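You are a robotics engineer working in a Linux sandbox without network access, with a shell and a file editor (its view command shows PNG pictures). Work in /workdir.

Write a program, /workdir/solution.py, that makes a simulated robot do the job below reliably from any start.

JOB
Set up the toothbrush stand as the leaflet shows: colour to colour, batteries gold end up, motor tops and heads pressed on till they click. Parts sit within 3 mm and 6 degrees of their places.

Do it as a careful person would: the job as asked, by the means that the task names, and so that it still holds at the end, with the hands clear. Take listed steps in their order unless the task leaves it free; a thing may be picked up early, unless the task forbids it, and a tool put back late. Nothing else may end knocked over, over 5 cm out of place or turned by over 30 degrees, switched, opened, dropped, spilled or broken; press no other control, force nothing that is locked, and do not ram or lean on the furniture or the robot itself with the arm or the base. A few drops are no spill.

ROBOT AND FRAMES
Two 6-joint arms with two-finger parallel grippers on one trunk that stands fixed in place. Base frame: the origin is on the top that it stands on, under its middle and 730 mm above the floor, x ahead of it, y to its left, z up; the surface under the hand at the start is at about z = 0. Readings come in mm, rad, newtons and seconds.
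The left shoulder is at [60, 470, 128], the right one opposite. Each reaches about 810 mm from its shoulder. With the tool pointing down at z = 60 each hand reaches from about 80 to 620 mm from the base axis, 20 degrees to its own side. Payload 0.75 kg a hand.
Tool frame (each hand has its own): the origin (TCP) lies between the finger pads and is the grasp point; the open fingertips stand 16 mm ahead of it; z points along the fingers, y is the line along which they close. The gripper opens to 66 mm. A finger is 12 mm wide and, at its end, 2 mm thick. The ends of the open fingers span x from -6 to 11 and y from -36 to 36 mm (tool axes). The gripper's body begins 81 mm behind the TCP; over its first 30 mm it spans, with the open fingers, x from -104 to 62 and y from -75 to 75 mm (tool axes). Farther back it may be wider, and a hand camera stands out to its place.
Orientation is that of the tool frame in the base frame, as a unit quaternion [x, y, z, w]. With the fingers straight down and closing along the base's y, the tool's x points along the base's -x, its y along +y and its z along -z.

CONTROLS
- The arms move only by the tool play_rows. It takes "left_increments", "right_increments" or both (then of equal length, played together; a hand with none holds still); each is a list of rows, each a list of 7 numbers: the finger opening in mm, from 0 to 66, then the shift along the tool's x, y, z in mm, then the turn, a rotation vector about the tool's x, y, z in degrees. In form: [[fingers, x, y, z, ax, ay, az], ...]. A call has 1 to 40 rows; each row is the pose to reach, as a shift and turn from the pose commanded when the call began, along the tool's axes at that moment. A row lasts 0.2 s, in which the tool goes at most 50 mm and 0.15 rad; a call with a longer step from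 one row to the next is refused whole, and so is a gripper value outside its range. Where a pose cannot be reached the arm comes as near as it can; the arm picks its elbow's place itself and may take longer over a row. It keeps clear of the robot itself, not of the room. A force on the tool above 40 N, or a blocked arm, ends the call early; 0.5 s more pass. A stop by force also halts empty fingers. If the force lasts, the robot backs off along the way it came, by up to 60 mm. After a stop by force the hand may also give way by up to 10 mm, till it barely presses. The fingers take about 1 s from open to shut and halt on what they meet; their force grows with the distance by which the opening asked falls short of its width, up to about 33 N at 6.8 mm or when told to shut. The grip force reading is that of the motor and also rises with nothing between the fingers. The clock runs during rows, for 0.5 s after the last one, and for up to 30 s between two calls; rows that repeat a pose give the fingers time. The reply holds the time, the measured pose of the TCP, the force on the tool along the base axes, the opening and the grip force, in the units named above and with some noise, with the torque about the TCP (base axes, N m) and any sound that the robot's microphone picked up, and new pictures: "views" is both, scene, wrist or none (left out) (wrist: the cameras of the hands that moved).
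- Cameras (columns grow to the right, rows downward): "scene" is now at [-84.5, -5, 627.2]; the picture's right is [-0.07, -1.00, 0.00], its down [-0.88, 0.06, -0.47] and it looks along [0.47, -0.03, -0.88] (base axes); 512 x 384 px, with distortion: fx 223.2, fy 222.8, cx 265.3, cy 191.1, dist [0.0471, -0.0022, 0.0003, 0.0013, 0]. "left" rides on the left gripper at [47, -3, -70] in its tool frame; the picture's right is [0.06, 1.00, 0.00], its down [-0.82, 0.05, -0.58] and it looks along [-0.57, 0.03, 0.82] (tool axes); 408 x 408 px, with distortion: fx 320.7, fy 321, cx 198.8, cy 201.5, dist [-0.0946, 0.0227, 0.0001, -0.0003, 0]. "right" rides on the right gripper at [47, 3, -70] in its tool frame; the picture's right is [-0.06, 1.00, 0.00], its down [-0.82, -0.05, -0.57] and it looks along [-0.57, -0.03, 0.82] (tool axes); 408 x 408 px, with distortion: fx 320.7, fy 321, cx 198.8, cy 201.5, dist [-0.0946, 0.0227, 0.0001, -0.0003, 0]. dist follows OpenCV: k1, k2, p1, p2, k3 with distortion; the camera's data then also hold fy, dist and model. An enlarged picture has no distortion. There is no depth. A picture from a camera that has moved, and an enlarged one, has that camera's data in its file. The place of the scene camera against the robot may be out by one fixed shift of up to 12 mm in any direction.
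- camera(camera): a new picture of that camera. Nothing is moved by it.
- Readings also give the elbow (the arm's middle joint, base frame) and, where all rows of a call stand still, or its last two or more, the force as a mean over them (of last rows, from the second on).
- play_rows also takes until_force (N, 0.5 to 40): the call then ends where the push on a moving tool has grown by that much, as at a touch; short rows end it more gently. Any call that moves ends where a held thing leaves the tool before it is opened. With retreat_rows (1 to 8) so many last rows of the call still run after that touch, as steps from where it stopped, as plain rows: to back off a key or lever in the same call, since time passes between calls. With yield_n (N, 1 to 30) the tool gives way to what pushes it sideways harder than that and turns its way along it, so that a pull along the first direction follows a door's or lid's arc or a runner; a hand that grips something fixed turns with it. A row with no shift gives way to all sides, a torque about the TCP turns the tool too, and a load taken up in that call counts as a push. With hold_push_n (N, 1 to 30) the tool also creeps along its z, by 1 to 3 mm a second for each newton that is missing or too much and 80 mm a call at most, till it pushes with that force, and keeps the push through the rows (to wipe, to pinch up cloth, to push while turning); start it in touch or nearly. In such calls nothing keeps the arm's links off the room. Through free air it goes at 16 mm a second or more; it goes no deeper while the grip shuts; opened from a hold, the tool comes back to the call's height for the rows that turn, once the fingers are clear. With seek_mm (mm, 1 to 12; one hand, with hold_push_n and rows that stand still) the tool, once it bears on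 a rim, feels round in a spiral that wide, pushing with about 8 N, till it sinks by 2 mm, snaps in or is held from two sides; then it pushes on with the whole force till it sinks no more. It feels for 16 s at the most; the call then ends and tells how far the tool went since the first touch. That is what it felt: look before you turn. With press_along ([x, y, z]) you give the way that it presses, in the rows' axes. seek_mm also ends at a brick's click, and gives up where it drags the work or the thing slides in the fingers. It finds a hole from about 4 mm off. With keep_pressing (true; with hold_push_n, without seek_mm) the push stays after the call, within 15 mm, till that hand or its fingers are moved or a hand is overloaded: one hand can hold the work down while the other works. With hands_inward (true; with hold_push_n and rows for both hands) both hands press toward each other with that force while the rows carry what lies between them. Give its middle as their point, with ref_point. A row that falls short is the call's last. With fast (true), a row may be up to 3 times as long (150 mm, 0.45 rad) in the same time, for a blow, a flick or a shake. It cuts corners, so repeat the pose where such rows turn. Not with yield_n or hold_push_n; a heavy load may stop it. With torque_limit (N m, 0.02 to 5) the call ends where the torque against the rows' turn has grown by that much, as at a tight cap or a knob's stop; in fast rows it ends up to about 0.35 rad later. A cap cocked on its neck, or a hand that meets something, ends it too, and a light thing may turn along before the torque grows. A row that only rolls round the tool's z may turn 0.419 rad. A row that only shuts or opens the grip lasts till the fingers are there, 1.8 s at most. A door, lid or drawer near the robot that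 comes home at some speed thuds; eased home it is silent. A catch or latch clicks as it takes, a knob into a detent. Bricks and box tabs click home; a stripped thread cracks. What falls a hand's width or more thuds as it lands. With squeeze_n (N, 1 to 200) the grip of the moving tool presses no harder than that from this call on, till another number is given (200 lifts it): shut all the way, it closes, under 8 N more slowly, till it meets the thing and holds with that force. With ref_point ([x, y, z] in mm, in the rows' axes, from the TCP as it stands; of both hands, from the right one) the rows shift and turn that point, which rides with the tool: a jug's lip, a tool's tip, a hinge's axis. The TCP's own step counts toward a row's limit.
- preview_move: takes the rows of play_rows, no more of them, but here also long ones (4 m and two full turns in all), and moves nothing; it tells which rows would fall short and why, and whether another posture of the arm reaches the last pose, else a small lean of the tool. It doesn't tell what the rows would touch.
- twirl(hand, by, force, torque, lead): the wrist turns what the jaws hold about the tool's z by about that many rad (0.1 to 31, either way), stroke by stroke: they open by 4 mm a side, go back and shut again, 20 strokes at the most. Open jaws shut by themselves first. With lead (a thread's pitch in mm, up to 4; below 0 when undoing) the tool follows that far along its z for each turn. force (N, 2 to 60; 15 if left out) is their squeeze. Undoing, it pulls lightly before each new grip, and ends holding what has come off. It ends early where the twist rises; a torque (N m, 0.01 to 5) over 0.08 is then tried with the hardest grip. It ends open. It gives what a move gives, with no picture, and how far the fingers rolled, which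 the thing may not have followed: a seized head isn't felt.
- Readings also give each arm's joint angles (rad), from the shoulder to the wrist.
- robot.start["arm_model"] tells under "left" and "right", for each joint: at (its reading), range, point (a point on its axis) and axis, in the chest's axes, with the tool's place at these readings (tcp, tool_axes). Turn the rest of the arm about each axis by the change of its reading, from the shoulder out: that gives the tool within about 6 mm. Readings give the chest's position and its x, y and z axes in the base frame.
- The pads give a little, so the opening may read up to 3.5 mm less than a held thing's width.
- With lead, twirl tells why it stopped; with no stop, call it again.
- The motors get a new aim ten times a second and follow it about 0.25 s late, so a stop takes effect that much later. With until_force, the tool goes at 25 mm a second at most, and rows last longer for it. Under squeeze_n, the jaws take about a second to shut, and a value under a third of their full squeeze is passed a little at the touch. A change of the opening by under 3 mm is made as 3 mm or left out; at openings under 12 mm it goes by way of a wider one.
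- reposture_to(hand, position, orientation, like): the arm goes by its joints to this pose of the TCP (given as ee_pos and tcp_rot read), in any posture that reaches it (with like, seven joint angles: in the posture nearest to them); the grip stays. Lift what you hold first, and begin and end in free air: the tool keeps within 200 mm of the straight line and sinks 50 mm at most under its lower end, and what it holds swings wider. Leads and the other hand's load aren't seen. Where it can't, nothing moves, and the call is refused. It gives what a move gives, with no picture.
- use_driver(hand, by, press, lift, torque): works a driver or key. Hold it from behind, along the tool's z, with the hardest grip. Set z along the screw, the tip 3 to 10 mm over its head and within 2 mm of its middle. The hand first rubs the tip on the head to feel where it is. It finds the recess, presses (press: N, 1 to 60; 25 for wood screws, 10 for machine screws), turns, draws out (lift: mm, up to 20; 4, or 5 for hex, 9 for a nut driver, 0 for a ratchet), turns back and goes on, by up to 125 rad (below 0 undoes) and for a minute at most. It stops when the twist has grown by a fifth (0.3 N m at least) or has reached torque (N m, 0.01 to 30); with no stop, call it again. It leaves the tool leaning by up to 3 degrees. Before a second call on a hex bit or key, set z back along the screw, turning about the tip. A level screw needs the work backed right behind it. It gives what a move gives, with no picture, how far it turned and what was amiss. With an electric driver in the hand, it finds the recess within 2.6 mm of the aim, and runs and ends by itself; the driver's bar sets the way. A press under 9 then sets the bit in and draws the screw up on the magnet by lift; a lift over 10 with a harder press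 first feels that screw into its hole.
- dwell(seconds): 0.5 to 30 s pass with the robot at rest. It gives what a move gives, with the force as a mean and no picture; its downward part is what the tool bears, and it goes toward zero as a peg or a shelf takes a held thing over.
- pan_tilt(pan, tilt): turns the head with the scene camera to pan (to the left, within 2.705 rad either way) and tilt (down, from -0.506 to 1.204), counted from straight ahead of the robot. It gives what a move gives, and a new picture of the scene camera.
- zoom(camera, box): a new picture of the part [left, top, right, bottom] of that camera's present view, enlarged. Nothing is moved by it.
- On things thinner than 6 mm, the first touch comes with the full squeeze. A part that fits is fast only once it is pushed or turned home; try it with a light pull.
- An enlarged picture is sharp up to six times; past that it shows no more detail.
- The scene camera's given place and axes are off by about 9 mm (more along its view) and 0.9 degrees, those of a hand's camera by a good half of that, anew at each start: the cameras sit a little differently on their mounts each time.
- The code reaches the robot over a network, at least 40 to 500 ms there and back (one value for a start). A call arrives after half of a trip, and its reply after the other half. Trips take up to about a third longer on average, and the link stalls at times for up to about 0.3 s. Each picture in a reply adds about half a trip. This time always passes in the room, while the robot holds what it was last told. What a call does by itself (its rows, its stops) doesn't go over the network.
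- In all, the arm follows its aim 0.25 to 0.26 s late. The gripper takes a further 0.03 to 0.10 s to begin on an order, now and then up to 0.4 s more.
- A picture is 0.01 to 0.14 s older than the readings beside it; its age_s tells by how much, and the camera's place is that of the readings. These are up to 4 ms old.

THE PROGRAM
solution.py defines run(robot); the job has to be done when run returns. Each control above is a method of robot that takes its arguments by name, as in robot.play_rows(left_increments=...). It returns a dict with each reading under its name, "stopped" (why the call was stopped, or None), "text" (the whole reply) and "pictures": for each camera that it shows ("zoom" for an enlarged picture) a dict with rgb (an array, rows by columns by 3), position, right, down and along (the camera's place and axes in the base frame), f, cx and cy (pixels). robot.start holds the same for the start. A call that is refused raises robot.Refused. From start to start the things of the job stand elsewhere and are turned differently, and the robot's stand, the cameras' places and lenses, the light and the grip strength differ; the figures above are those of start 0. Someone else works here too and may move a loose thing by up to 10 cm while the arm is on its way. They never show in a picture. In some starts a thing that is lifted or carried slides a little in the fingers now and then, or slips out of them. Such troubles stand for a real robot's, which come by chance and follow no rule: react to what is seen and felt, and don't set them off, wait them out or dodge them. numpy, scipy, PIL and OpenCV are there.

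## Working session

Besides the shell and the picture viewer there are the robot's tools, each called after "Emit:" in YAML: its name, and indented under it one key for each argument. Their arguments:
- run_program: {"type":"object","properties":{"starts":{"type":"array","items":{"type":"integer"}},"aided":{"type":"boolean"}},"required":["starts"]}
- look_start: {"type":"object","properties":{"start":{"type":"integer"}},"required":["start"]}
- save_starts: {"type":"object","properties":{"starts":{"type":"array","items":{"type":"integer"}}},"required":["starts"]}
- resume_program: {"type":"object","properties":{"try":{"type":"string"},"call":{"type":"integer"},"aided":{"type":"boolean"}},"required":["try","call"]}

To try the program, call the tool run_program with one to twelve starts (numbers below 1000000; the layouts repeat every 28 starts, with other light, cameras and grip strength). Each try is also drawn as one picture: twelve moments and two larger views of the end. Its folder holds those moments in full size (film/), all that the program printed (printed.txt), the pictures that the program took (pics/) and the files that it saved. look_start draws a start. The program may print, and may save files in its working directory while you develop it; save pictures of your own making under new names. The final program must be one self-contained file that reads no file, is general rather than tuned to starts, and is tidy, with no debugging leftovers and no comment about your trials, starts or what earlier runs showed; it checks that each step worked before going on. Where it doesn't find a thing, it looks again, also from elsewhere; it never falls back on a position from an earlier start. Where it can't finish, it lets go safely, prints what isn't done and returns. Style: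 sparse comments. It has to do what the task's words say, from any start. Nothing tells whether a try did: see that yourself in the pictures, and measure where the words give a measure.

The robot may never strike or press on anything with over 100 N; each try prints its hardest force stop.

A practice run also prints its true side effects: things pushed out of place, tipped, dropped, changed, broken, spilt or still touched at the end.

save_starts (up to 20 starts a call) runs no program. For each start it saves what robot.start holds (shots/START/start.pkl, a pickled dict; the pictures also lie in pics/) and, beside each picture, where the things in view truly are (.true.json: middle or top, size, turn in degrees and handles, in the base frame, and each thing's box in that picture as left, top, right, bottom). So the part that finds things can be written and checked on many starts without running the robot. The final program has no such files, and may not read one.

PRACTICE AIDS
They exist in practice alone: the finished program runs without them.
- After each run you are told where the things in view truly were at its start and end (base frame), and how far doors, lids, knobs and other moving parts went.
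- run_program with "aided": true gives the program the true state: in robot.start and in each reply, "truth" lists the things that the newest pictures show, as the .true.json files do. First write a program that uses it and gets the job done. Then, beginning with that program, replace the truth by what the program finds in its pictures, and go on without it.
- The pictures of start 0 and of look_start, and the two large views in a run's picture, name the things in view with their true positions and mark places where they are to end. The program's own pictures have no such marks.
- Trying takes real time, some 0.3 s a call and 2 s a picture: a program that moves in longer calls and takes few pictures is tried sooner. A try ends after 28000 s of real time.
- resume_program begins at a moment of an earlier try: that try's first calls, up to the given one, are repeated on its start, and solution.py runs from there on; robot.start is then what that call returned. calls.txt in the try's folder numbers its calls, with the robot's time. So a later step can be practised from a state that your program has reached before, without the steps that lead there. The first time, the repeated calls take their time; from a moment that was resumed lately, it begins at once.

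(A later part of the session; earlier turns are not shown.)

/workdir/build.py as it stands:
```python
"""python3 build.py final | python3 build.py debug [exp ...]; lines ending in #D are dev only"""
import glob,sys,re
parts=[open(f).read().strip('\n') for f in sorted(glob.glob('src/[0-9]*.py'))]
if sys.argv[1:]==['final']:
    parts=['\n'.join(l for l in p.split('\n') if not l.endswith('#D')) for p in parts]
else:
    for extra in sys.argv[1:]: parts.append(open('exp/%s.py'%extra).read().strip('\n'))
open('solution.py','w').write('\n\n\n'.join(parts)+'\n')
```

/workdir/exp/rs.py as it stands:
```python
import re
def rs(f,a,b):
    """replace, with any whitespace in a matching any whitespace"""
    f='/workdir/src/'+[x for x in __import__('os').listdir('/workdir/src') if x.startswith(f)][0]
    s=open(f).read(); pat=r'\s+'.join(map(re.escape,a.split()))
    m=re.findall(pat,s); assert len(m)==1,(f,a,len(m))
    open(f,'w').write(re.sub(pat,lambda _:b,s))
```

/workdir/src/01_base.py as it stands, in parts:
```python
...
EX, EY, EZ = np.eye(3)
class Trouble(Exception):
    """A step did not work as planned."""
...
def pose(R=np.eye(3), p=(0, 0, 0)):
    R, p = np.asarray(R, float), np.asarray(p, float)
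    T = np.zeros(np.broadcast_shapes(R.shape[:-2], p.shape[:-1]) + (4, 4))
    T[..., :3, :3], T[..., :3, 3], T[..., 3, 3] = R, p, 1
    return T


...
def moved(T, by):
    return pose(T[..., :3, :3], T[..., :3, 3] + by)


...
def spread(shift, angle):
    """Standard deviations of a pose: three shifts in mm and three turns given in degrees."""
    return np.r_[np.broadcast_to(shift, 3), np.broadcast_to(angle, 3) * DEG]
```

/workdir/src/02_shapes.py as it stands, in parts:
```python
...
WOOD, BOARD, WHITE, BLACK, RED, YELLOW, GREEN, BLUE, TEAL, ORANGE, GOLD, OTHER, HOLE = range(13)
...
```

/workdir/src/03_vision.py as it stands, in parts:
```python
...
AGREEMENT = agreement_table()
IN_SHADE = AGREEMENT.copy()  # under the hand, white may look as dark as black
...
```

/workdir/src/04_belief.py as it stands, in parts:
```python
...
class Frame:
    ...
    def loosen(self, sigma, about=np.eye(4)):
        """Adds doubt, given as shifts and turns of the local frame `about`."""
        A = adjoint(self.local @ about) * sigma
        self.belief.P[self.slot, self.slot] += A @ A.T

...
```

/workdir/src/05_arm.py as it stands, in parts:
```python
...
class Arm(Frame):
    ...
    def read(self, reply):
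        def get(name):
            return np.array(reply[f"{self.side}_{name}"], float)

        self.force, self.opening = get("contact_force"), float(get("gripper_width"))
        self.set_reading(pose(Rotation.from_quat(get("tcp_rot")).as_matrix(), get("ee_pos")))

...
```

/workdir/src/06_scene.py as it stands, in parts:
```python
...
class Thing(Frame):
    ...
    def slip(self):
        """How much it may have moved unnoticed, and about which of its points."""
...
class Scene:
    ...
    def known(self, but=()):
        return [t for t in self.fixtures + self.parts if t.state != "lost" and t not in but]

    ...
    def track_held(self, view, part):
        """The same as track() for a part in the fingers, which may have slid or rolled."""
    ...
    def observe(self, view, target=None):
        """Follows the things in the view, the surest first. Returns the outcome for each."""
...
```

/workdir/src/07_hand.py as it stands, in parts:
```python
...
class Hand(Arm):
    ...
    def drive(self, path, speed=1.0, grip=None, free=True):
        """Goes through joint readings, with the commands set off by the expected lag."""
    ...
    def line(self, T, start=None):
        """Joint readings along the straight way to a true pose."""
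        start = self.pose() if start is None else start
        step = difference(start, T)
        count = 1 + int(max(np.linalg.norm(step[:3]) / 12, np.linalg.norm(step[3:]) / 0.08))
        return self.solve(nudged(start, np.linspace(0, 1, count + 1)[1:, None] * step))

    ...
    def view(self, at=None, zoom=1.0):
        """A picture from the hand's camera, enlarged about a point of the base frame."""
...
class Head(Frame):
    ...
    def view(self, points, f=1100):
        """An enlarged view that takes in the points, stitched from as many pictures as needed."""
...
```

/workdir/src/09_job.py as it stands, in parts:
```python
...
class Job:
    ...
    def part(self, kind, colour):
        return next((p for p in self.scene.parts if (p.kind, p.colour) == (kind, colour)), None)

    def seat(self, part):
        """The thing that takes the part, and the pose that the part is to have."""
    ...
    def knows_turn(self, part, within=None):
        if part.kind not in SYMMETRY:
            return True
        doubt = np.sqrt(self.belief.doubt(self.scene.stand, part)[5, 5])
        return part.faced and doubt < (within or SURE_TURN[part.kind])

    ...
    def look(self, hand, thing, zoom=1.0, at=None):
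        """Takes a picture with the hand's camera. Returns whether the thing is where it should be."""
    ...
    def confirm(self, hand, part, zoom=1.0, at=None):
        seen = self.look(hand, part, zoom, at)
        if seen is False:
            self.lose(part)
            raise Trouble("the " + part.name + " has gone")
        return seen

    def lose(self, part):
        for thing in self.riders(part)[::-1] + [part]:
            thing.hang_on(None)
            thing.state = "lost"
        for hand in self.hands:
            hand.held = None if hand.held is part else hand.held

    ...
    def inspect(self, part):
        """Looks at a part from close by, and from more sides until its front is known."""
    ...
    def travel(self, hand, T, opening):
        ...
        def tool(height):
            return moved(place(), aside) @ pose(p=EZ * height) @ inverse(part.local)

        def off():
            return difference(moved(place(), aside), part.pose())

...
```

```bash
cd /workdir && cat src/08*.py
```

```text
# Planning: grasps, places to set a part down on the way, and routes that keep clear.

TURNS = flat(0, 0, np.arange(24)[:, None] * 15 * DEG)
BODY = np.array(  # spheres (x, y, z, radius) round the rail, the cameras and the wrist
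    [(x, y, -90, 17) for x in (-20, -2, 16) for y in range(-60, 61, 20)]
    + [(51, y, -83, 17) for y in (-6, 6)] + [(34, 0, -92, 14)]
    + [(x, y, z, 20) for x, z in ((-88, -108), (-88, -122), (-64, -112), (-40, -110))
       for y in (-9, 9)]
    + [(0, 0, z, 42) for z in (-125, -160, -200)], float)
GRASPS = {  # heights on the axis with their costs, how far the fingers pass the axis, squeeze
    "beaker": ({62: 0, 48: 0.2, 30: 1}, (9, 6), 18),
    "tube": ({88: 0, 65: 0.2, 40: 0.5}, (8, 5.5), 20),
    "handle": ({70: 0, 58: 0.2, 42: 0.4, 15: 1}, (9, 6), 30),
    "battery": ({45: 0, 36: 1, 22: 1}, (6.5, 4.6), 25),
    "top": ({21: 0, 14: 0.2, 54: 4}, (9, 6), 33),
    "head": ({13: 0, 9: 0.5}, (6.5, 4.6), 33)}
TILTS = np.r_[0, np.outer([15, 30, 40, 50, 60, 75, 90, 115, 135], [-1, 1]).ravel()] * DEG
EYE, SIGHT = np.array([47.0, 0, -70]), unit(np.array([-0.33, 0, 0.94]))
GAP = 5.0
RELAY_COST = 5.0


class Blocked(Trouble):
    """There is no free way; nothing has been moved."""


@functools.lru_cache(64)
def hand_spheres(opening):
    """Points on the fingers and spheres round the rest of the hand, in the tool frame."""
    z = np.array([16, 11, 5, -2, -10, -18, -27, -36, -46, -58, -70])
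    x0, x1, inner, outer = (np.interp(-z, [-16, 36, 50, 75], column) for column in
                            ([-1.4, -20.2, -26, -26], [8.5, 23, 30, 32],
                             [0, 5.1, 6.3, 6.3], [1.8, 23.3, 29, 32]))
    finger = [np.c_[x0 + (x1 - x0) * a, side * (opening / 2 + y), z, 0 * z]
              for a in (0, 0.5, 1) for y in (inner, outer) for side in (1, -1)]
    return np.vstack(finger + [BODY])


def grasp_width(part, grasps):
    """How wide the part is between the fingers, for tool poses in its frame."""
    height = point(grasps, PAD)[..., 2]
    if part.kind != "tube":
        return 2 * np.interp(height, *part.girth.T)
    thin, wide = (np.interp(height, TUBE[:, 0], TUBE[:, k]) for k in (1, 2))
    return 2 * np.hypot(thin * grasps[..., 0, 1], (wide + 1.5) * grasps[..., 1, 1])


def upper_side(part):
    """The direction round the axis of a lying part that faces up."""
    up = part.pose()[2, :3]
    return np.arctan2(up[1], up[0]) if part.kind != "tube" and abs(up[2]) < 0.9 else 0


def grasp_table(part):
    """Tool poses in the part's frame, by variant and azimuth, with their costs."""
    heights, bites, _ = GRASPS[part.kind]
    tools, costs = [], []
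    for (height, cost), tilt, bite in itertools.product(heights.items(), TILTS, bites):
        depth = min((bite - 5 * abs(np.cos(tilt))) / max(abs(np.sin(tilt)), 0.01), bites[0])
        if bite == bites[0] or abs(tilt) > 35 * DEG:
            R = turn(EY * tilt) @ DOWN
            tools.append(pose(R, EZ * height - R @ [3.5, 0, 16 - max(depth, 0)]))
            costs.append(cost + 0.7 * (bite != bites[0]))
    tools = TURNS @ flat(0, 0, upper_side(part)) @ np.array(tools)[:, None]
    costs = np.array(costs)[:, None] + np.zeros(len(TURNS))
    across = np.abs(tools[..., 0, 1])
    tips = point(tools, PAD)[..., 2]
    sights = unit(np.array([point(tools, EYE - EZ * back) - part.spot for back in (0, 45)]))
    costs += 0.6 * np.maximum(17 - np.arccos(np.abs(sights[..., 2]).max(0)) / DEG, 0)
    if part.kind == "head":
        frontal = np.abs(unit(sights[0, ..., :2])[..., 0])
        costs += 8 * np.maximum(frontal - 0.7, 0) + 1.5 * (frontal < 0.3)
    if part.kind == "handle" and part.faced:
        costs[(across > 0.7) & (np.abs(tips - 54) < 11)] = np.inf
    if part.kind == "tube":
        costs += 2.5 * across * (tips > 45)
        costs[np.minimum(across, np.abs(tools[..., 1, 1])) > 0.1 + 0.3 * (tips < 45)] = np.inf
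    for width in np.unique(grasp_width(part, tools).round()):
        at = grasp_width(part, tools).round() == width
        spheres = hand_spheres(width)
        spheres = spheres[spheres[:, 2] < -5]
        points = apply(tools[at], spheres[:, :3])
        gaps = np.min([block_distance(block, points) for block in part.shape.blocks], 0)
        costs[at] += np.where((gaps - spheres[:, 3]).min(1) < -0.5, np.inf, 0)
    return tools, costs


def opening_for(part, grasps):
    """An opening with which the fingers pass all that the part has above the grasp."""
    width = grasp_width(part, grasps)
    across, along = np.abs(grasps[..., 0, 1]), np.abs(grasps[..., 1, 1])
    passes = np.abs(grasps[..., 2, 2]) > 0.8
    if part.kind == "head":
        width = np.maximum(width, 2 * (10.5 * across + 7 * along) * passes + 2)
    if part.kind == "tube":
        width = np.maximum(width, 43 * along * passes)
    return np.minimum(np.ceil(width / 2 + GAP) * 2, FULL_OPENING)


class Planner:
    def __init__(self, scene):
        self.scene = scene
        self.own = [post(0, z, r, at=arm.mount[:2, 3]) for arm in scene.arms
                    for z, r in ((30, 108), (190, 102))] + [post(0, 700, 58, at=(-20, 0))]
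        self.shunned = []

    def room(self, points, radii, but=()):
        """The least distance of each row of spheres from the table and all that stands on it."""
        radii, most = np.broadcast_to(radii, points.shape[:-1]), 20.0
        room = np.minimum(points[..., 2] - radii + 1.5, most)
        room = np.minimum(room, self.scene.far_edge - points[..., 0] - radii)
        near = points[..., 2] - radii < 220 + most
        for thing in self.scene.known(but):
            corners = apply(thing.pose(), thing.shape.corners[::4])
            low, high = corners.min(0) - most - 5, corners.max(0) + most + 5
            at = near.copy() if thing is not self.scene.leaflet else np.ones_like(near)
            for k in range(3):
                at &= (points[..., k] + radii > low[k]) & (points[..., k] - radii < high[k])
            if at.any():
                gap = thing.distance(points[at]) - radii[at] + 1.5 * (thing in self.scene.boards)
                room[at] = np.minimum(room[at], gap - 4 * (thing is self.scene.leaflet))
        at = points[..., 0] - radii < 170 + most
        for block in self.own:
            room[at] = np.minimum(room[at], block_distance(block, points[at]) - radii[at])
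        return room.min(-1)

    def hand_room(self, tools, opening, but=()):
        spheres = hand_spheres(opening)
        return self.room(apply(tools, spheres[:, :3]), spheres[:, 3], but)

    @staticmethod
    def posture_cost(hand, tools, lift=45, slack=0):
        cost = 0
        for T in (tools, moved(tools, EZ * lift)):
            q = hand.solve(T)
            elbow, roll, pitch, spin = np.moveaxis(q[..., 2:], -1, 0)
            x, y, _ = np.moveaxis(point(T, -EZ * HAND), -1, 0)
            margin = np.minimum(np.minimum(q - LOW, HIGH - q).min(-1), pitch - 12 * DEG)
            bad = (elbow < STRETCHED + (4 - slack) / 100) | (margin < (8 - slack) * DEG) \
                | (x < -5 * slack)
            strain = np.array([2 * (1.06 - elbow), 2 * (25 * DEG - margin), 2 * (0.7 - pitch),
                               (100 - x) / 40, (abs(y) - 560) / 25]).clip(0).sum(0)
            cost = cost + np.where(bad, np.inf, strain + 0.15 * roll ** 2 + 0.02 * spin ** 2)
        return cost

    def tool_costs(self, tools, openings, but, base=0, slack=0):
        """For each hand, the cost of having the tool at these poses; `slack` eases the limits."""
        costs = np.full((2,) + tools.shape[:-2], np.inf)
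        at = np.isfinite(base + np.zeros(tools.shape[:-2])) & (tools[..., 2, 2] < 0.05 + slack / 30)
        at &= point(tools, (-30, 0, -95))[..., 2] > 40 - 2 * slack
        costs[:, at] = [self.posture_cost(hand, tools[at], slack=slack) for hand in self.scene.arms]
        openings = np.broadcast_to(openings, at.shape)
        for opening in np.unique(openings[at]):
            at = np.isfinite(costs).any(0) & (openings == opening)
            if at.any():
                room = self.hand_room(tools[at], opening, but)
                costs[:, at] += np.where(room > 1.5 - slack,
                                         12 / np.maximum(room, 1) ** 1.5, np.inf)
        return costs

    def spots(self, part, goal):
        """Free places on flat ground: near the part, near its goal and between the arms."""
        scene = self.scene
        grid = np.mgrid[145:471:15, -440:561:15, :1].reshape(3, -1).T.astype(float)
        grid = grid[scene.on_table(grid, 60)]
        span = part.girth[:, 1].max() + 12
        grid[:, 2] = scene.ground(grid)
        grid = grid[(scene.ground(grid, span) == scene.ground(grid, -span))
                    & (grid[:, 2] < PLATE_Z)]
        gaps = [block_distance(block, grid + EZ * 60) for block in self.own]
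        for thing in scene.known([part]):
            if thing in scene.boards:
                local = apply(inverse(thing.pose()), grid + EZ * 14)
                gaps += [block_distance(block, local) + 25 for block in thing.shape.blocks[1:]]
            else:
                gaps.append(thing.distance(grid + EZ * 14).clip(0, 120))
        room = np.min(gaps, 0)
        for spot in self.shunned[-3:]:
            room[np.linalg.norm(grid - spot, axis=1) < 70] = 0
        here, there = part.pose()[:3, 3], goal[:3, 3]
        spots = []
        for anchor in (here, (here + there) / 2, there, (200, 0, 0), (220, 120, 0), (220, -120, 0)):
            merit = np.where(room > span + 12, room.clip(0, 90), -np.inf) \
                - 0.25 * np.linalg.norm(grid - anchor, axis=1)
            if np.isfinite(merit.max()):
                spots.append(grid[merit.argmax()])
                room[np.linalg.norm(grid - spots[-1], axis=1) < 50] = 0
        return spots

    def taking_costs(self, part, grasps, base, but):
        """For each hand, the cost of these grasps of the part where it is now."""
        tools = part.pose() @ grasps
        costs = self.tool_costs(tools, opening_for(part, grasps), but, base) + base

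        def apart(T):
            return np.linalg.norm(tools[..., :3, :3] - T[:3, :3], axis=(2, 3))

        costs += [0.05 * apart(hand.pose()) for hand in self.scene.arms]
        return costs + sum(3 * (apart(failed) < 0.5) for failed in part.shunned)

    def plan_twist(self, part, stroke):
        """The best grasp for turning a part where it stands, in the form that plan() gives."""
        grasps, base = grasp_table(part)
        after = self.tool_costs(part.pose() @ stroke @ grasps, opening_for(part, grasps),
                                [part], base)
        costs = self.taking_costs(part, grasps, base, [part]) + 0.2 * after
        if part.kind == "head":
            costs += insertion_cost(part, grasps)
        else:
            costs += 3 + 2 * grasps[..., 2, 2] + unit(point(grasps, EYE)[..., :2])[..., 0]
        k, v, a = np.unravel_index(costs.argmin(), costs.shape)
        return costs.min(), self.scene.arms[k], grasps[v, a], None

    def plan(self, part, goal, aside=False, ignore=()):
        """The cheapest way to bring the part to the goal; with `aside`, via some free place.

        Returns the cost, the hand, the grasp, and the poses to go on to, each with the cost
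        that is left from there. The first of these poses are the goal's TURNS.
        """
        but = [part, *ignore]
        grasps, base = grasp_table(part)
        openings = opening_for(part, grasps)
        tilt = np.arctan2(grasps[:, 0, 2, 0], -grasps[:, 0, 2, 2])[:, None]
        take = self.taking_costs(part, grasps, base, but)
        if not np.isfinite(take).any():
            return np.inf, None, None, None
        rolled = (np.arange(24)[:, None] + np.arange(24)) % 24
        poses, tables, left = [], [], []

        def add(T, extra, cost_left):
            usable = np.where(np.isfinite(base).any(1), 0, np.inf)[:, None]
            costs = self.tool_costs(T @ grasps, openings, but, usable)
            poses.append(T @ TURNS)
            tables.append(np.moveaxis((costs + extra)[..., rolled], 2, 0))
            left.append(np.full(24, float(cost_left)))

        def best():
            for _ in range(3):
                held = np.array([(t + v[:, None, None, None]).min(0) for t, v in zip(tables, left)])
                for t, v in list(zip(tables, left))[1:]:
                    np.minimum(v, (t + base + held.min(0)).min((1, 2, 3)) + RELAY_COST, out=v)
            total = take + held[int(aside):].min(0, initial=np.inf)
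            k, v, a = np.unravel_index(total.argmin(), take.shape)
            rest = np.concatenate([left[0] + (np.inf if aside else 0)] + left[1:])
            return total.min(), self.scene.arms[k], grasps[v, a], (np.vstack(poses), rest)

        add(goal, insertion_cost(part, grasps), 0)
        step = 12 if part.kind == "tube" else 1 if part.kind in ("beaker", "battery", "top") else 24
        left[0][np.arange(24) % step > 0] = np.inf
        if best()[0] < RELAY_COST + 1.5:
            return best()
        spots, unknown = self.spots(part, goal), 4 * RELAY_COST if aside else np.inf
        for spot in spots:
            add(pose(p=spot), 0.3 * tilt ** 2, unknown)
        if best()[0] > 3 * RELAY_COST + aside * RELAY_COST:
            for spot, heading in itertools.product(spots[:3], TURNS[::3]):
                add(lying(part, heading, spot), 1.0, unknown + RELAY_COST)
        return best()

    def way_out(self, T, opening):
        """The direction in which the open hand comes free best: back along the fingers, or up."""
        ways = unit(np.array([-T[:3, 2], EZ - T[:3, 2], EZ]))
        tools = moved(T, ways[:, None] * np.arange(8, 50, 8)[:, None])
        room = self.hand_room(tools, opening).min(1).clip(None, 6) - [0, 0.5, 1]
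        room -= 20 * np.isinf([self.posture_cost(hand, tools[:, -1], 0)
                               for hand in self.scene.arms]).all(0)
        return ways[room.argmax()]

    def hover(self, hand, T, way, opening):
        """The pose on the way to the grasp T for a first look, with the fingers still free."""
        tools = moved(T, way * np.arange(45, 95, 15)[:, None])
        merit = self.hand_room(tools, opening).clip(None, 11) - np.arange(len(tools))
        return tools[np.argmax(merit - 30 * np.isinf(self.posture_cost(hand, tools, 0)))]

    def clearing(self, hand, T, opening, other):
        """The nearest pose on the way out from T where the hand may rise and change its opening."""
        ways = unit(np.array([-T[:3, 2], EZ - T[:3, 2], EZ]))
        openings = np.unique(np.linspace(opening, other, 4).round())

        def headroom(tools):
            above = moved(tools[..., None, :, :], EZ * np.arange(0, 130, 16)[:, None])
            return np.min([self.hand_room(above, width).min(-1) for width in openings], 0)

        if headroom(T) > 4:
            return T
        far = np.arange(0, 150, 10)
        tools = moved(T, ways[:, None] * far[:, None])
        passing = np.minimum.accumulate(self.hand_room(tools, round(opening)), 1)
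        merit = headroom(tools).clip(-6, 6) + 4 * passing.clip(None, 2) - far / 50 \
            - 30 * (far > 0) * np.isinf(self.posture_cost(hand, tools, 0, 3))
        return tools[np.unravel_index(merit.argmax(), merit.shape)]

    @staticmethod
    def carried(hand, opening):
        """The spheres of the hand, as it is and at another opening, and of what it holds."""
        spheres = np.vstack([hand_spheres(round(width)) for width in (hand.opening, opening)])
        spheres = np.unique(spheres, axis=0)
        if hand.held:
            beads, radii = hand.held.beads()
            spheres = np.vstack([spheres, np.c_[apply(hand.held.local, beads), radii * 1.2 + 1]])
        return spheres

    def route(self, hand, T, opening):
        """Joint readings for a way to the tool pose T that keeps clear of everything."""
        spheres, start = self.carried(hand, opening), hand.pose()

        def raised(T, lift):
            T = moved(T, EZ * lift)
            x, y, z = point(T, -EZ * HAND) - hand.mount[:3, 3]
            excess = np.hypot(x, y) - np.sqrt(max(578 ** 2 - z * z, 1))
            return moved(T, -unit(np.array([x, y, 0])) * max(excess, 0)) if lift else T

        def between(a, b, detour):
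            stops = [a] + [np.r_[aloft[:3], q[3:]] for q in (a, b) if detour] + [b]
            return np.vstack([np.linspace(q, r, 2 + int(np.abs(r - q).max() / 0.03))[1:]
                              for q, r in zip(stops, stops[1:])])

        ways, aloft = [], hand.solve(pose(DOWN, (280, hand.sign * 220, 250)))
        heights = (0, 30, 70, 120, 180)
        for detour, *lifts in sorted(itertools.product((0, 400), heights, heights), key=sum):
            if detour and any(ample > -8 and least > -0.5 for ample, least, _ in ways):
                break
            a, b = raised(start, lifts[0]), raised(T, lifts[1])
            path = np.vstack([hand.line(a), between(hand.solve(a), hand.solve(b), detour),
                              hand.line(T, b)])
            path = np.vstack([hand.q, np.clip(path, LOW + 2 * DEG, HIGH - 2 * DEG)])
            if np.abs(np.diff(path, axis=0)).max() > 0.5:
                continue
            frames = [hand.parent.pose() @ F for F in links(path + hand.offset())]
            points = apply(frames[-1], spheres[:, :3])
            room = self.room(points, spheres[:, 3], [hand.held])
            forearm = apply(frames[2], EX * [[150], [200], [250]])
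            room = np.minimum(room, self.room(forearm, 38, [hand.held]))
            gone = np.r_[0, np.cumsum(np.linalg.norm(np.diff(points, axis=0), axis=2).max(1))]
            need = np.minimum(room[0] + 0.15 * (gone - 30).clip(0),
                              room[-1] + 0.15 * (gone[-1] - gone - 30).clip(0))
            ways.append(((room - need.clip(None, 16)).min(),
                         (room - need.clip(None, 2)).min(), path))
            if ways[-1][0] > -1:
                return path
        _, least, path = max(ways, key=lambda way: way[0] + 3 * min(way[1], 0),
                             default=(0, -9, None))
        if least < -1.5:
            note('route', len(ways), least, start[:3, 3], T[:3, 3])  #D
            raise Blocked("no free way for the " + hand.side + " hand")
        return path

    def viewpoint(self, at, side=None, busy=None, shunned=(), ranges=(165, 210)):
        """A hand and a tool pose from which its camera sees a point, if given from that side."""
        best = np.inf, None, None
        around, tilt, far = (v.ravel() for v in np.meshgrid(
            np.arange(24) * 15 * DEG, np.array([10, -5, -20]) * DEG, ranges))
        R = about(EZ, around) @ about(EY, tilt) @ DOWN
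        sight = R @ SIGHT
        tools = pose(R, at - sight * far[:, None] - R @ EYE)
        room = self.hand_room(tools, FULL_OPENING)
        cost = np.where(room > 15, far / 200, np.inf)
        steps = at - sight[:, None] * np.arange(35, 140, 8)[:, None]
        cost += 3 * (self.room(steps, 0, self.scene.boards) < 8)
        if side is not None:
            cost += 6 * (1 + unit(sight * [1, 1, 0]) @ side) + 3 * (1 + sight @ side)
        for T in shunned:
            alike = unit(sight * [1, 1, 0]) @ unit(T[:3, :3] @ SIGHT * [1, 1, 0])
            cost += 5 * np.maximum(alike - 0.5, 0)
        for hand in self.scene.arms:
            costs = cost + self.posture_cost(hand, tools, 0) + 0.2 * (hand is not busy)
            if costs.min() < best[0]:
                best = costs.min(), hand, tools[costs.argmin()]
        return best[1:]


def lying(part, heading, spot):
    """The pose of a part that lies on its side at a spot."""
    slope = 0.053 * (part.kind == "beaker")
    T = heading @ pose(turn(EY * (np.pi / 2 - slope))) @ flat(0, 0, np.pi - upper_side(part))
    half = part.shape.middle[2]
    return moved(T, spot + EZ * (part.girth[:, 1].max() - slope * half) - T[:3, 2] * half)


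def insertion_cost(part, grasps):
    """A tool that is near the part's axis pushes straight, and its camera has to see the seat."""
    tilt = np.arctan2(grasps[..., 2, 0], -grasps[..., 2, 2])
    cost = (tilt / (30 * DEG)) ** 2 * {"top": 2.5, "head": 1.5}.get(part.kind, 0.6)
    x, _, z = np.moveaxis(point(inverse(grasps), -6 * EZ) - EYE, -1, 0)
    cost += (np.maximum(np.abs(np.arctan2(-x, z) - 35 * DEG) - 22 * DEG, 0) / (4 * DEG)) ** 2
    if part.kind == "handle":
        cost += 0.6 * (1 + unit(point(grasps, EYE)[..., :2])[..., 0])
    if part.kind == "top":
        cost += np.where(point(grasps, PAD)[..., 2] > 35, np.inf, 0)
    return cost + 3 * np.maximum(tilt, 0)
```

```bash
cd /workdir && grep -h "SET again" runs/03[5-9]_*/dbg.txt runs/04*/dbg.txt | awk '{print $4,$5}' | sort | uniq -c; grep -c "SET " runs/04*/dbg.txt | tr '\n' ' '; echo; grep -B2 "SET .*battery" runs/042_start70/dbg.txt | cut -c1-260 | head -30; sed -n 1,200p exp/debug.py | grep -n "def report_look" -A14
```

```text
      1 battery [6.3
      1 beaker [
      2 tube [
      2 yellow head
runs/040_start46/dbg.txt:22 runs/040_start47/dbg.txt:23 runs/040_start57/dbg.txt:24 runs/040_start59/dbg.txt:22 runs/040_start60/dbg.txt:25 runs/040_start61/dbg.txt:22 runs/041_start62/dbg.txt:23 runs/041_start63/dbg.txt:22 runs/041_start64/dbg.txt:22 runs/041_start65/dbg.txt:22 runs/041_start66/dbg.txt:22 runs/041_start67/dbg.txt:22 runs/042_start68/dbg.txt:24 runs/042_start69/dbg.txt:22 runs/042_start70/dbg.txt:22 runs/042_start71/dbg.txt:23 runs/042_start72/dbg.txt:22 runs/042_start73/dbg.txt:22 
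208  down [-0.2 -0.4  1.6 -0.  -0.2  0.2] [0.5 0.  3.4]
211   v61 True d [ 0.1  0.1 -1.4 -1.5 -0.7 -0.1] cam 0.7 n8 
211 SET battery [1.  0.1 2.1 0. ] False
--
230  down [-0.2  0.7  3.5  0.4  0.  -0.1] [ 1.4 -2.1  3.4]
233   v69 True d [ 0.1 -0.5 -2.  -0.7 -0.3 -0. ] cam 0.3 n9 
233 SET battery [0.3 1.2 0.4 0. ] False
--
254  down [-0.7 -0.9  2.1  0.2  0.   0.5] [-0.1 -0.7  2.9]
257   v76 True d [ 0.3 -0.2 -0.4  1.   0.1 -0. ] cam 0.3 n10 
257 SET battery [1.6 1.5 1.2 0. ] False
--
283    button blue handle yaw -87.0 (2.4) sigma 2.3 score 0.87 off 48
283   v86 True d [ 0.8  1.6 -2.1  0.8 -1.2 -0.1] cam 2.0 n7 
283 SET battery [1.5 0.2 1.5 0. ] False
24:def report_look(scene,view,hand,thing,seen,before):
25-    d=difference(before[1],inverse(view.camera.pose())@thing.pose()); d[:3]+=np.cross(d[3:],thing.shape.middle)
26-    gone=[k.name for k,r in seen.items() if r is False]
27-    note('  v%d'%snap(scene,view,thing.name,seen),seen.get(thing),'d',d/spread(1,1),'cam %.1f'%np.linalg.norm(difference(before[0],view.camera.pose())[:3]),'n%d'%sum(r is True for r in seen.values()),*(['GONE']+gone if gone else []),truth_note(scene,thing))
28-_TRUTH=[None]
29-def truth_note(scene,thing):
30-    if not _TRUTH[0] or not thing.colour: return ''
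31-    out=[]; things=_TRUTH[0]['things'] if isinstance(_TRUTH[0],dict) else _TRUTH[0]
32-    for p in scene.parts:
33-        if p.colour==thing.colour and p.kind!='battery':
34-            for t in things:
35-                if t['name'].startswith(p.colour) and t['name'].endswith(p.kind) and (p is thing or p.kind=='handle'):
36-                    out.append('%s true z%d yaw %d tilt %d est z%.0f yaw %.1f tilt %.0f'%(p.kind,t['centre'][2],t['yaw'],t['tilt'],point(p.pose(),p.shape.middle)[2],yaw_of(p.pose())/DEG-90,tilt_of(p.pose())/DEG))
37-    return ' | '.join(out)
38-class Recorder:
```

```bash
cd /workdir && grep -B7 "SET again" runs/03[5-9]_*/dbg.txt runs/04*/dbg.txt | cut -c1-170 | sed 's/runs.//; s/dbg.txt//'
```

```text
040_start57/-147   v46 True d [-0.2  0.  -0.5 -0.1 -0.1  0. ] cam 2.9 n2 
040_start57/-147  hover [-0.4  0.8 15.3  0.4 -0.4  0.3]
040_start57/-148  entered [ 0.5  0.7  1.9  0.3 -0.3  0. ] [ 0.9 -0.2  3.2]
040_start57/-149  down [-0.   0.5 -2.1  0.2 -0.2 -0.2] [ 3.1 -1.9  3.5]
040_start57/-152   v47 True d [-9.4 -0.8 -1.3  0.1 -0.8 -0. ] cam 1.1 n3 
040_start57/-152 SET beaker [ 7.9 -3.1  1.3  0. ] False
040_start57/-154   v48 True d [11.7 -0.5 -2.7 -0.1  1.8 -0.1] cam 2.0 n4 
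040_start57/:154 SET again beaker [ 2.  -4.3  0.8  0. ]
--
040_start57/-745    button yellow head yaw -93.0 (-0.2) sigma 1.1 score 0.71 off 1
040_start57/-745    button yellow handle yaw -86.6 (1.2) sigma 2.1 score 0.87 off 6
040_start57/-745    button red handle yaw -90.7 (0.3) sigma 2.4 score 0.79 off -24
040_start57/-745    button blue handle yaw -87.5 (0.1) sigma 2.2 score 1.00 off 48
040_start57/-745   v245 True d [ 0.5 -4.7 -3.1  1.9  1.1 -3.5] cam 1.7 n12 
040_start57/-746    button yellow head yaw -92.9 (0.3) sigma 0.8 score 0.79 off 0
040_start57/-746   v246 True d [ 2.8  0.1 -3.  -0.   1.2  0.1] cam 0.1 n3 
040_start57/:746 SET again yellow head [ 1.4  3.4  1.4 -3. ]
--
040_start60/-74  hover [ 0.3  0.  21.9 -0.2 -0.4  0. ]
040_start60/-75  entered [-0.7  0.7  6.9 -0.1 -0.2 -0.1] [-0.5 -1.8  2.2]
040_start60/-76  down [-1.7 -1.2  1.9 -0.4  0.3 -0.3] [1.  1.9 6.8]
040_start60/-79   v21 True d [ 0.3 -0.  -8.3  7.  -4.3 -0.9] cam 0.9 n5 
040_start60/-79 SET tube [ 3.9 -6.4  7.6 -1.4] False
040_start60/-82   v22 True d [-0.9  2.9  5.6 -7.9  2.8  1.3] cam 0.8 n5 
040_start60/-84   v23 True d [ 1.9 -1.6  1.2  0.8  0.4 -0.5] cam 1.7 n3 
040_start60/:84 SET again tube [ 1.  -0.8  0.8 -0.6]
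--
040_start60/-684 SET yellow head [0.7 3.7 0.2 0.1] False
040_start60/-686    button yellow head yaw -88.5 (2.4) sigma 1.0 score 0.73 off 4
040_start60/-686    button yellow handle yaw -88.5 (6.6) sigma 2.1 score 0.80 off 3
040_start60/-686    button red handle yaw -89.2 (1.1) sigma 2.5 score 0.73 off -25
040_start60/-686   v221 True d [  7.5 -17.1  -1.1   5.3   3.    6.5] cam 0.3 n11 
040_start60/-687    button yellow head yaw -88.1 (-27.9) sigma 0.8 score 0.78 off 3
040_start60/-687   v222 True d [-2.8  8.7  1.  -2.6  0.2 -4.4] cam 0.1 n2 
040_start60/:687 SET again yellow head [0.8 4.4 2.4 2.4]
--
041_start62/-72  wiggled [-1.  -0.9 10.3 -0.5  0.4  0. ] [-3.3 -8.8 -1. ]
041_start62/-73  down [-1.2 -0.7  1.  -0.2  0.5  0.3] [2.  2.3 5.8]
041_start62/-76   v21 True d [-2.9 -4.3 -7.7  5.9 -2.7 -0.5] cam 1.0 n8 
041_start62/-76 SET tube [ 1.9 -6.3  6.3 -0.4] False
041_start62/-79   v22 True d [-0.3  2.7  1.2 -5.3 -1.1 10.2] cam 2.0 n4 
041_start62/-82   v23 True d [ 4.2  2.2  3.7 -0.6  3.1 -8.2] cam 2.1 n3 
041_start62/-84   v24 True d [ 1.2 -1.2  0.5  0.7  0.7 -0.7] cam 3.3 n6 
041_start62/:84 SET again tube [ 1.4 -0.   0.4  0.8]
--
042_start68/-251 SOUND heard thud
042_start68/-253    button yellow handle yaw -89.5 (-1.3) sigma 2.3 score 0.76 off 3
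042_start68/-253    button red handle yaw -89.4 (0.1) sigma 2.3 score 0.83 off -36
042_start68/-253    button green handle yaw -89.0 (0.1) sigma 2.3 score 0.87 off 42
042_start68/-253   v78 None d [-0.2 -0.1 -0.1 -0.   0.   0. ] cam 0.4 n7 
042_start68/-253 SET battery [0.6 9.  1.2 0. ] False
042_start68/-255   v79 True d [-2.8 -7.1 -7.4 -5.3  1.1 -0.1] cam 0.8 n12 GONE beaker 
042_start68/:255 SET again battery [6.3 1.  4.3 0. ]
```

```bash
cd /workdir && cat > /tmp/ed.py <<'EOF'
exec(open('exp/rs.py').read())
rs('03','''IN_SHADE = AGREEMENT.copy()  # under the hand, white may look as dark as black
IN_SHADE[:, WHITE] = AGREEMENT[:, [WHITE, BLACK]].max(1)''',
'''IN_SHADE = AGREEMENT.copy()  # under the hand, white and blue may look as dark as black
IN_SHADE[:, [WHITE, BLUE]] = np.maximum(AGREEMENT[:, [WHITE, BLUE]], AGREEMENT[:, [BLACK]])''')
rs('06','def track_held(self, view, part):','def track_held(self, view, part, keen):')
rs('06','wide_merit > merit + 0.035:','wide_merit > merit + (0.035 if keen else 0.15):')
rs('06','''return self.track_held(view, thing) if view.camera.parent is thing.parent else None''',
'''in_view = view.camera.parent is thing.parent
            return self.track_held(view, thing, keen) if in_view else None''')
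rs('09','def look(self, hand, thing, zoom=1.0, at=None):','def look(self, hand, thing, zoom=1.0, at=None, keen=True):')
rs('09','seen = self.scene.observe(view, thing)','seen = self.scene.observe(view, thing if keen else None)')
rs('09','''def confirm(self, hand, part, zoom=1.0, at=None):
        seen = self.look(hand, part, zoom, at)''','''def confirm(self, hand, part, zoom=1.0, at=None, keen=True):
        seen = self.look(hand, part, zoom, at, keen)''')
rs('09','''self.confirm(hand, part, zoom, np.zeros(3))''','''self.confirm(hand, part, zoom, np.zeros(3), keen)''')
rs('09','''within, zoom = (1.0, 1.0) if entry and part.kind == "head" else (1.8, 1.3)''',
'''within, zoom = (1.0, 1.0) if entry and part.kind == "head" else (1.8, 1.3)
        keen = part.kind != "battery"  # its black end is hard to tell from the bore below''')
rs('09','''self.travel(hand, tool(entry + 25), hand.opening)
        self.confirm(hand, part)
        for attempt in range(7):''','''self.travel(hand, tool(entry + 25), hand.opening)
        plain = self.confirm(hand, part)
        for attempt in range(7):''')
rs('09','''hand.drive(hand.line(moved(hand.pose(), EZ * (entry + 6 - off()[2]))), 0.3)
            self.seat(part)[0].loosen(spread([0.3, 0.3, 0], [0.3, 0.3, 0.3]))''',
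'''hand.drive(hand.line(moved(hand.pose(), EZ * (entry + 25 - off()[2]))), 0.3)
            self.seat(part)[0].loosen(spread([0.3, 0.3, 0], [0.3, 0.3, 0.3]))
            if not (self.confirm(hand, part) or self.confirm(hand, part, 1.3)) and plain:
                raise Trouble("the " + part.name + " has shifted in the fingers")''')
rs('09','''"""Looks at a part from close by, and from more sides until its front is known."""
        tried, mark = [], part.parent and''','''"""Looks at a part from close by, from more sides until its front is known. True if seen."""
        ever, tried = False, []
        mark = part.parent and''')
rs('09','''if seen and (self.knows_turn(part) if part.parent else part.faced):
                break
        part.faced |= part.kind != "handle"''','''ever |= bool(seen)
            if seen and (self.knows_turn(part) if part.parent else part.faced):
                break
        part.faced |= part.kind != "handle"
        return ever''')
rs('09','''part.loosen(*part.slip())
            self.inspect(part)''','''part.loosen(*part.slip())
            if not (self.inspect(part) or seen):
                self.lose(part)
                raise Trouble("the " + part.name + " is not to be seen")''')
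EOF
python3 /tmp/ed.py && python3 lint.py && diff -r src_bak12 src
```

```text
2723 lines; comments 24 ; lengths >100: 0 >110: 0 >120: 0
unused arg rate _
unused arg slopes self
diff -r src_bak12/03_vision.py src/03_vision.py
46,47c46,47
< IN_SHADE = AGREEMENT.copy()  # under the hand, white may look as dark as black
< IN_SHADE[:, WHITE] = AGREEMENT[:, [WHITE, BLACK]].max(1)
---
> IN_SHADE = AGREEMENT.copy()  # under the hand, white and blue may look as dark as black
> IN_SHADE[:, [WHITE, BLUE]] = np.maximum(AGREEMENT[:, [WHITE, BLUE]], AGREEMENT[:, [BLACK]])
diff -r src_bak12/06_scene.py src/06_scene.py
194c194
<     def track_held(self, view, part):
---
>     def track_held(self, view, part, keen):
221c221
<         if wide and wide[2] > 0.65 and wide_merit > merit + 0.035:
---
>         if wide and wide[2] > 0.65 and wide_merit > merit + (0.035 if keen else 0.15):
236c236,237
<             return self.track_held(view, thing) if view.camera.parent is thing.parent else None
---
>             in_view = view.camera.parent is thing.parent
>             return self.track_held(view, thing, keen) if in_view else None
diff -r src_bak12/09_job.py src/09_job.py
119c119
<     def look(self, hand, thing, zoom=1.0, at=None):
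---
>     def look(self, hand, thing, zoom=1.0, at=None, keen=True):
128c128
<         seen = self.scene.observe(view, thing)
---
>         seen = self.scene.observe(view, thing if keen else None)
146,147c146,147
<     def confirm(self, hand, part, zoom=1.0, at=None):
<         seen = self.look(hand, part, zoom, at)
---
>     def confirm(self, hand, part, zoom=1.0, at=None, keen=True):
>         seen = self.look(hand, part, zoom, at, keen)
174,175c174,176
<         """Looks at a part from close by, and from more sides until its front is known."""
<         tried, mark = [], part.parent and {"handle": BUTTON_Z, "head": BRUSH_Z - 20}.get(part.kind)
---
>         """Looks at a part from close by, from more sides until its front is known. True if seen."""
>         ever, tried = False, []
>         mark = part.parent and {"handle": BUTTON_Z, "head": BRUSH_Z - 20}.get(part.kind)
190a192
>             ever |= bool(seen)
193a196
>         return ever
333a337
>         keen = part.kind != "battery"  # its black end is hard to tell from the bore below
347c351
<                 self.confirm(hand, part, zoom, np.zeros(3))
---
>                 self.confirm(hand, part, zoom, np.zeros(3), keen)
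356c360
<         self.confirm(hand, part)
---
>         plain = self.confirm(hand, part)
381c385
<             hand.drive(hand.line(moved(hand.pose(), EZ * (entry + 6 - off()[2]))), 0.3)
---
>             hand.drive(hand.line(moved(hand.pose(), EZ * (entry + 25 - off()[2]))), 0.3)
382a387,388
>             if not (self.confirm(hand, part) or self.confirm(hand, part, 1.3)) and plain:
>                 raise Trouble("the " + part.name + " has shifted in the fingers")
482c488,490
<             self.inspect(part)
---
>             if not (self.inspect(part) or seen):
>                 self.lose(part)
>                 raise Trouble("the " + part.name + " is not to be seen")
```

```bash
cd /workdir && python3 build.py debug e8 && python3 -c "import solution"
```

```text
(no output)
```

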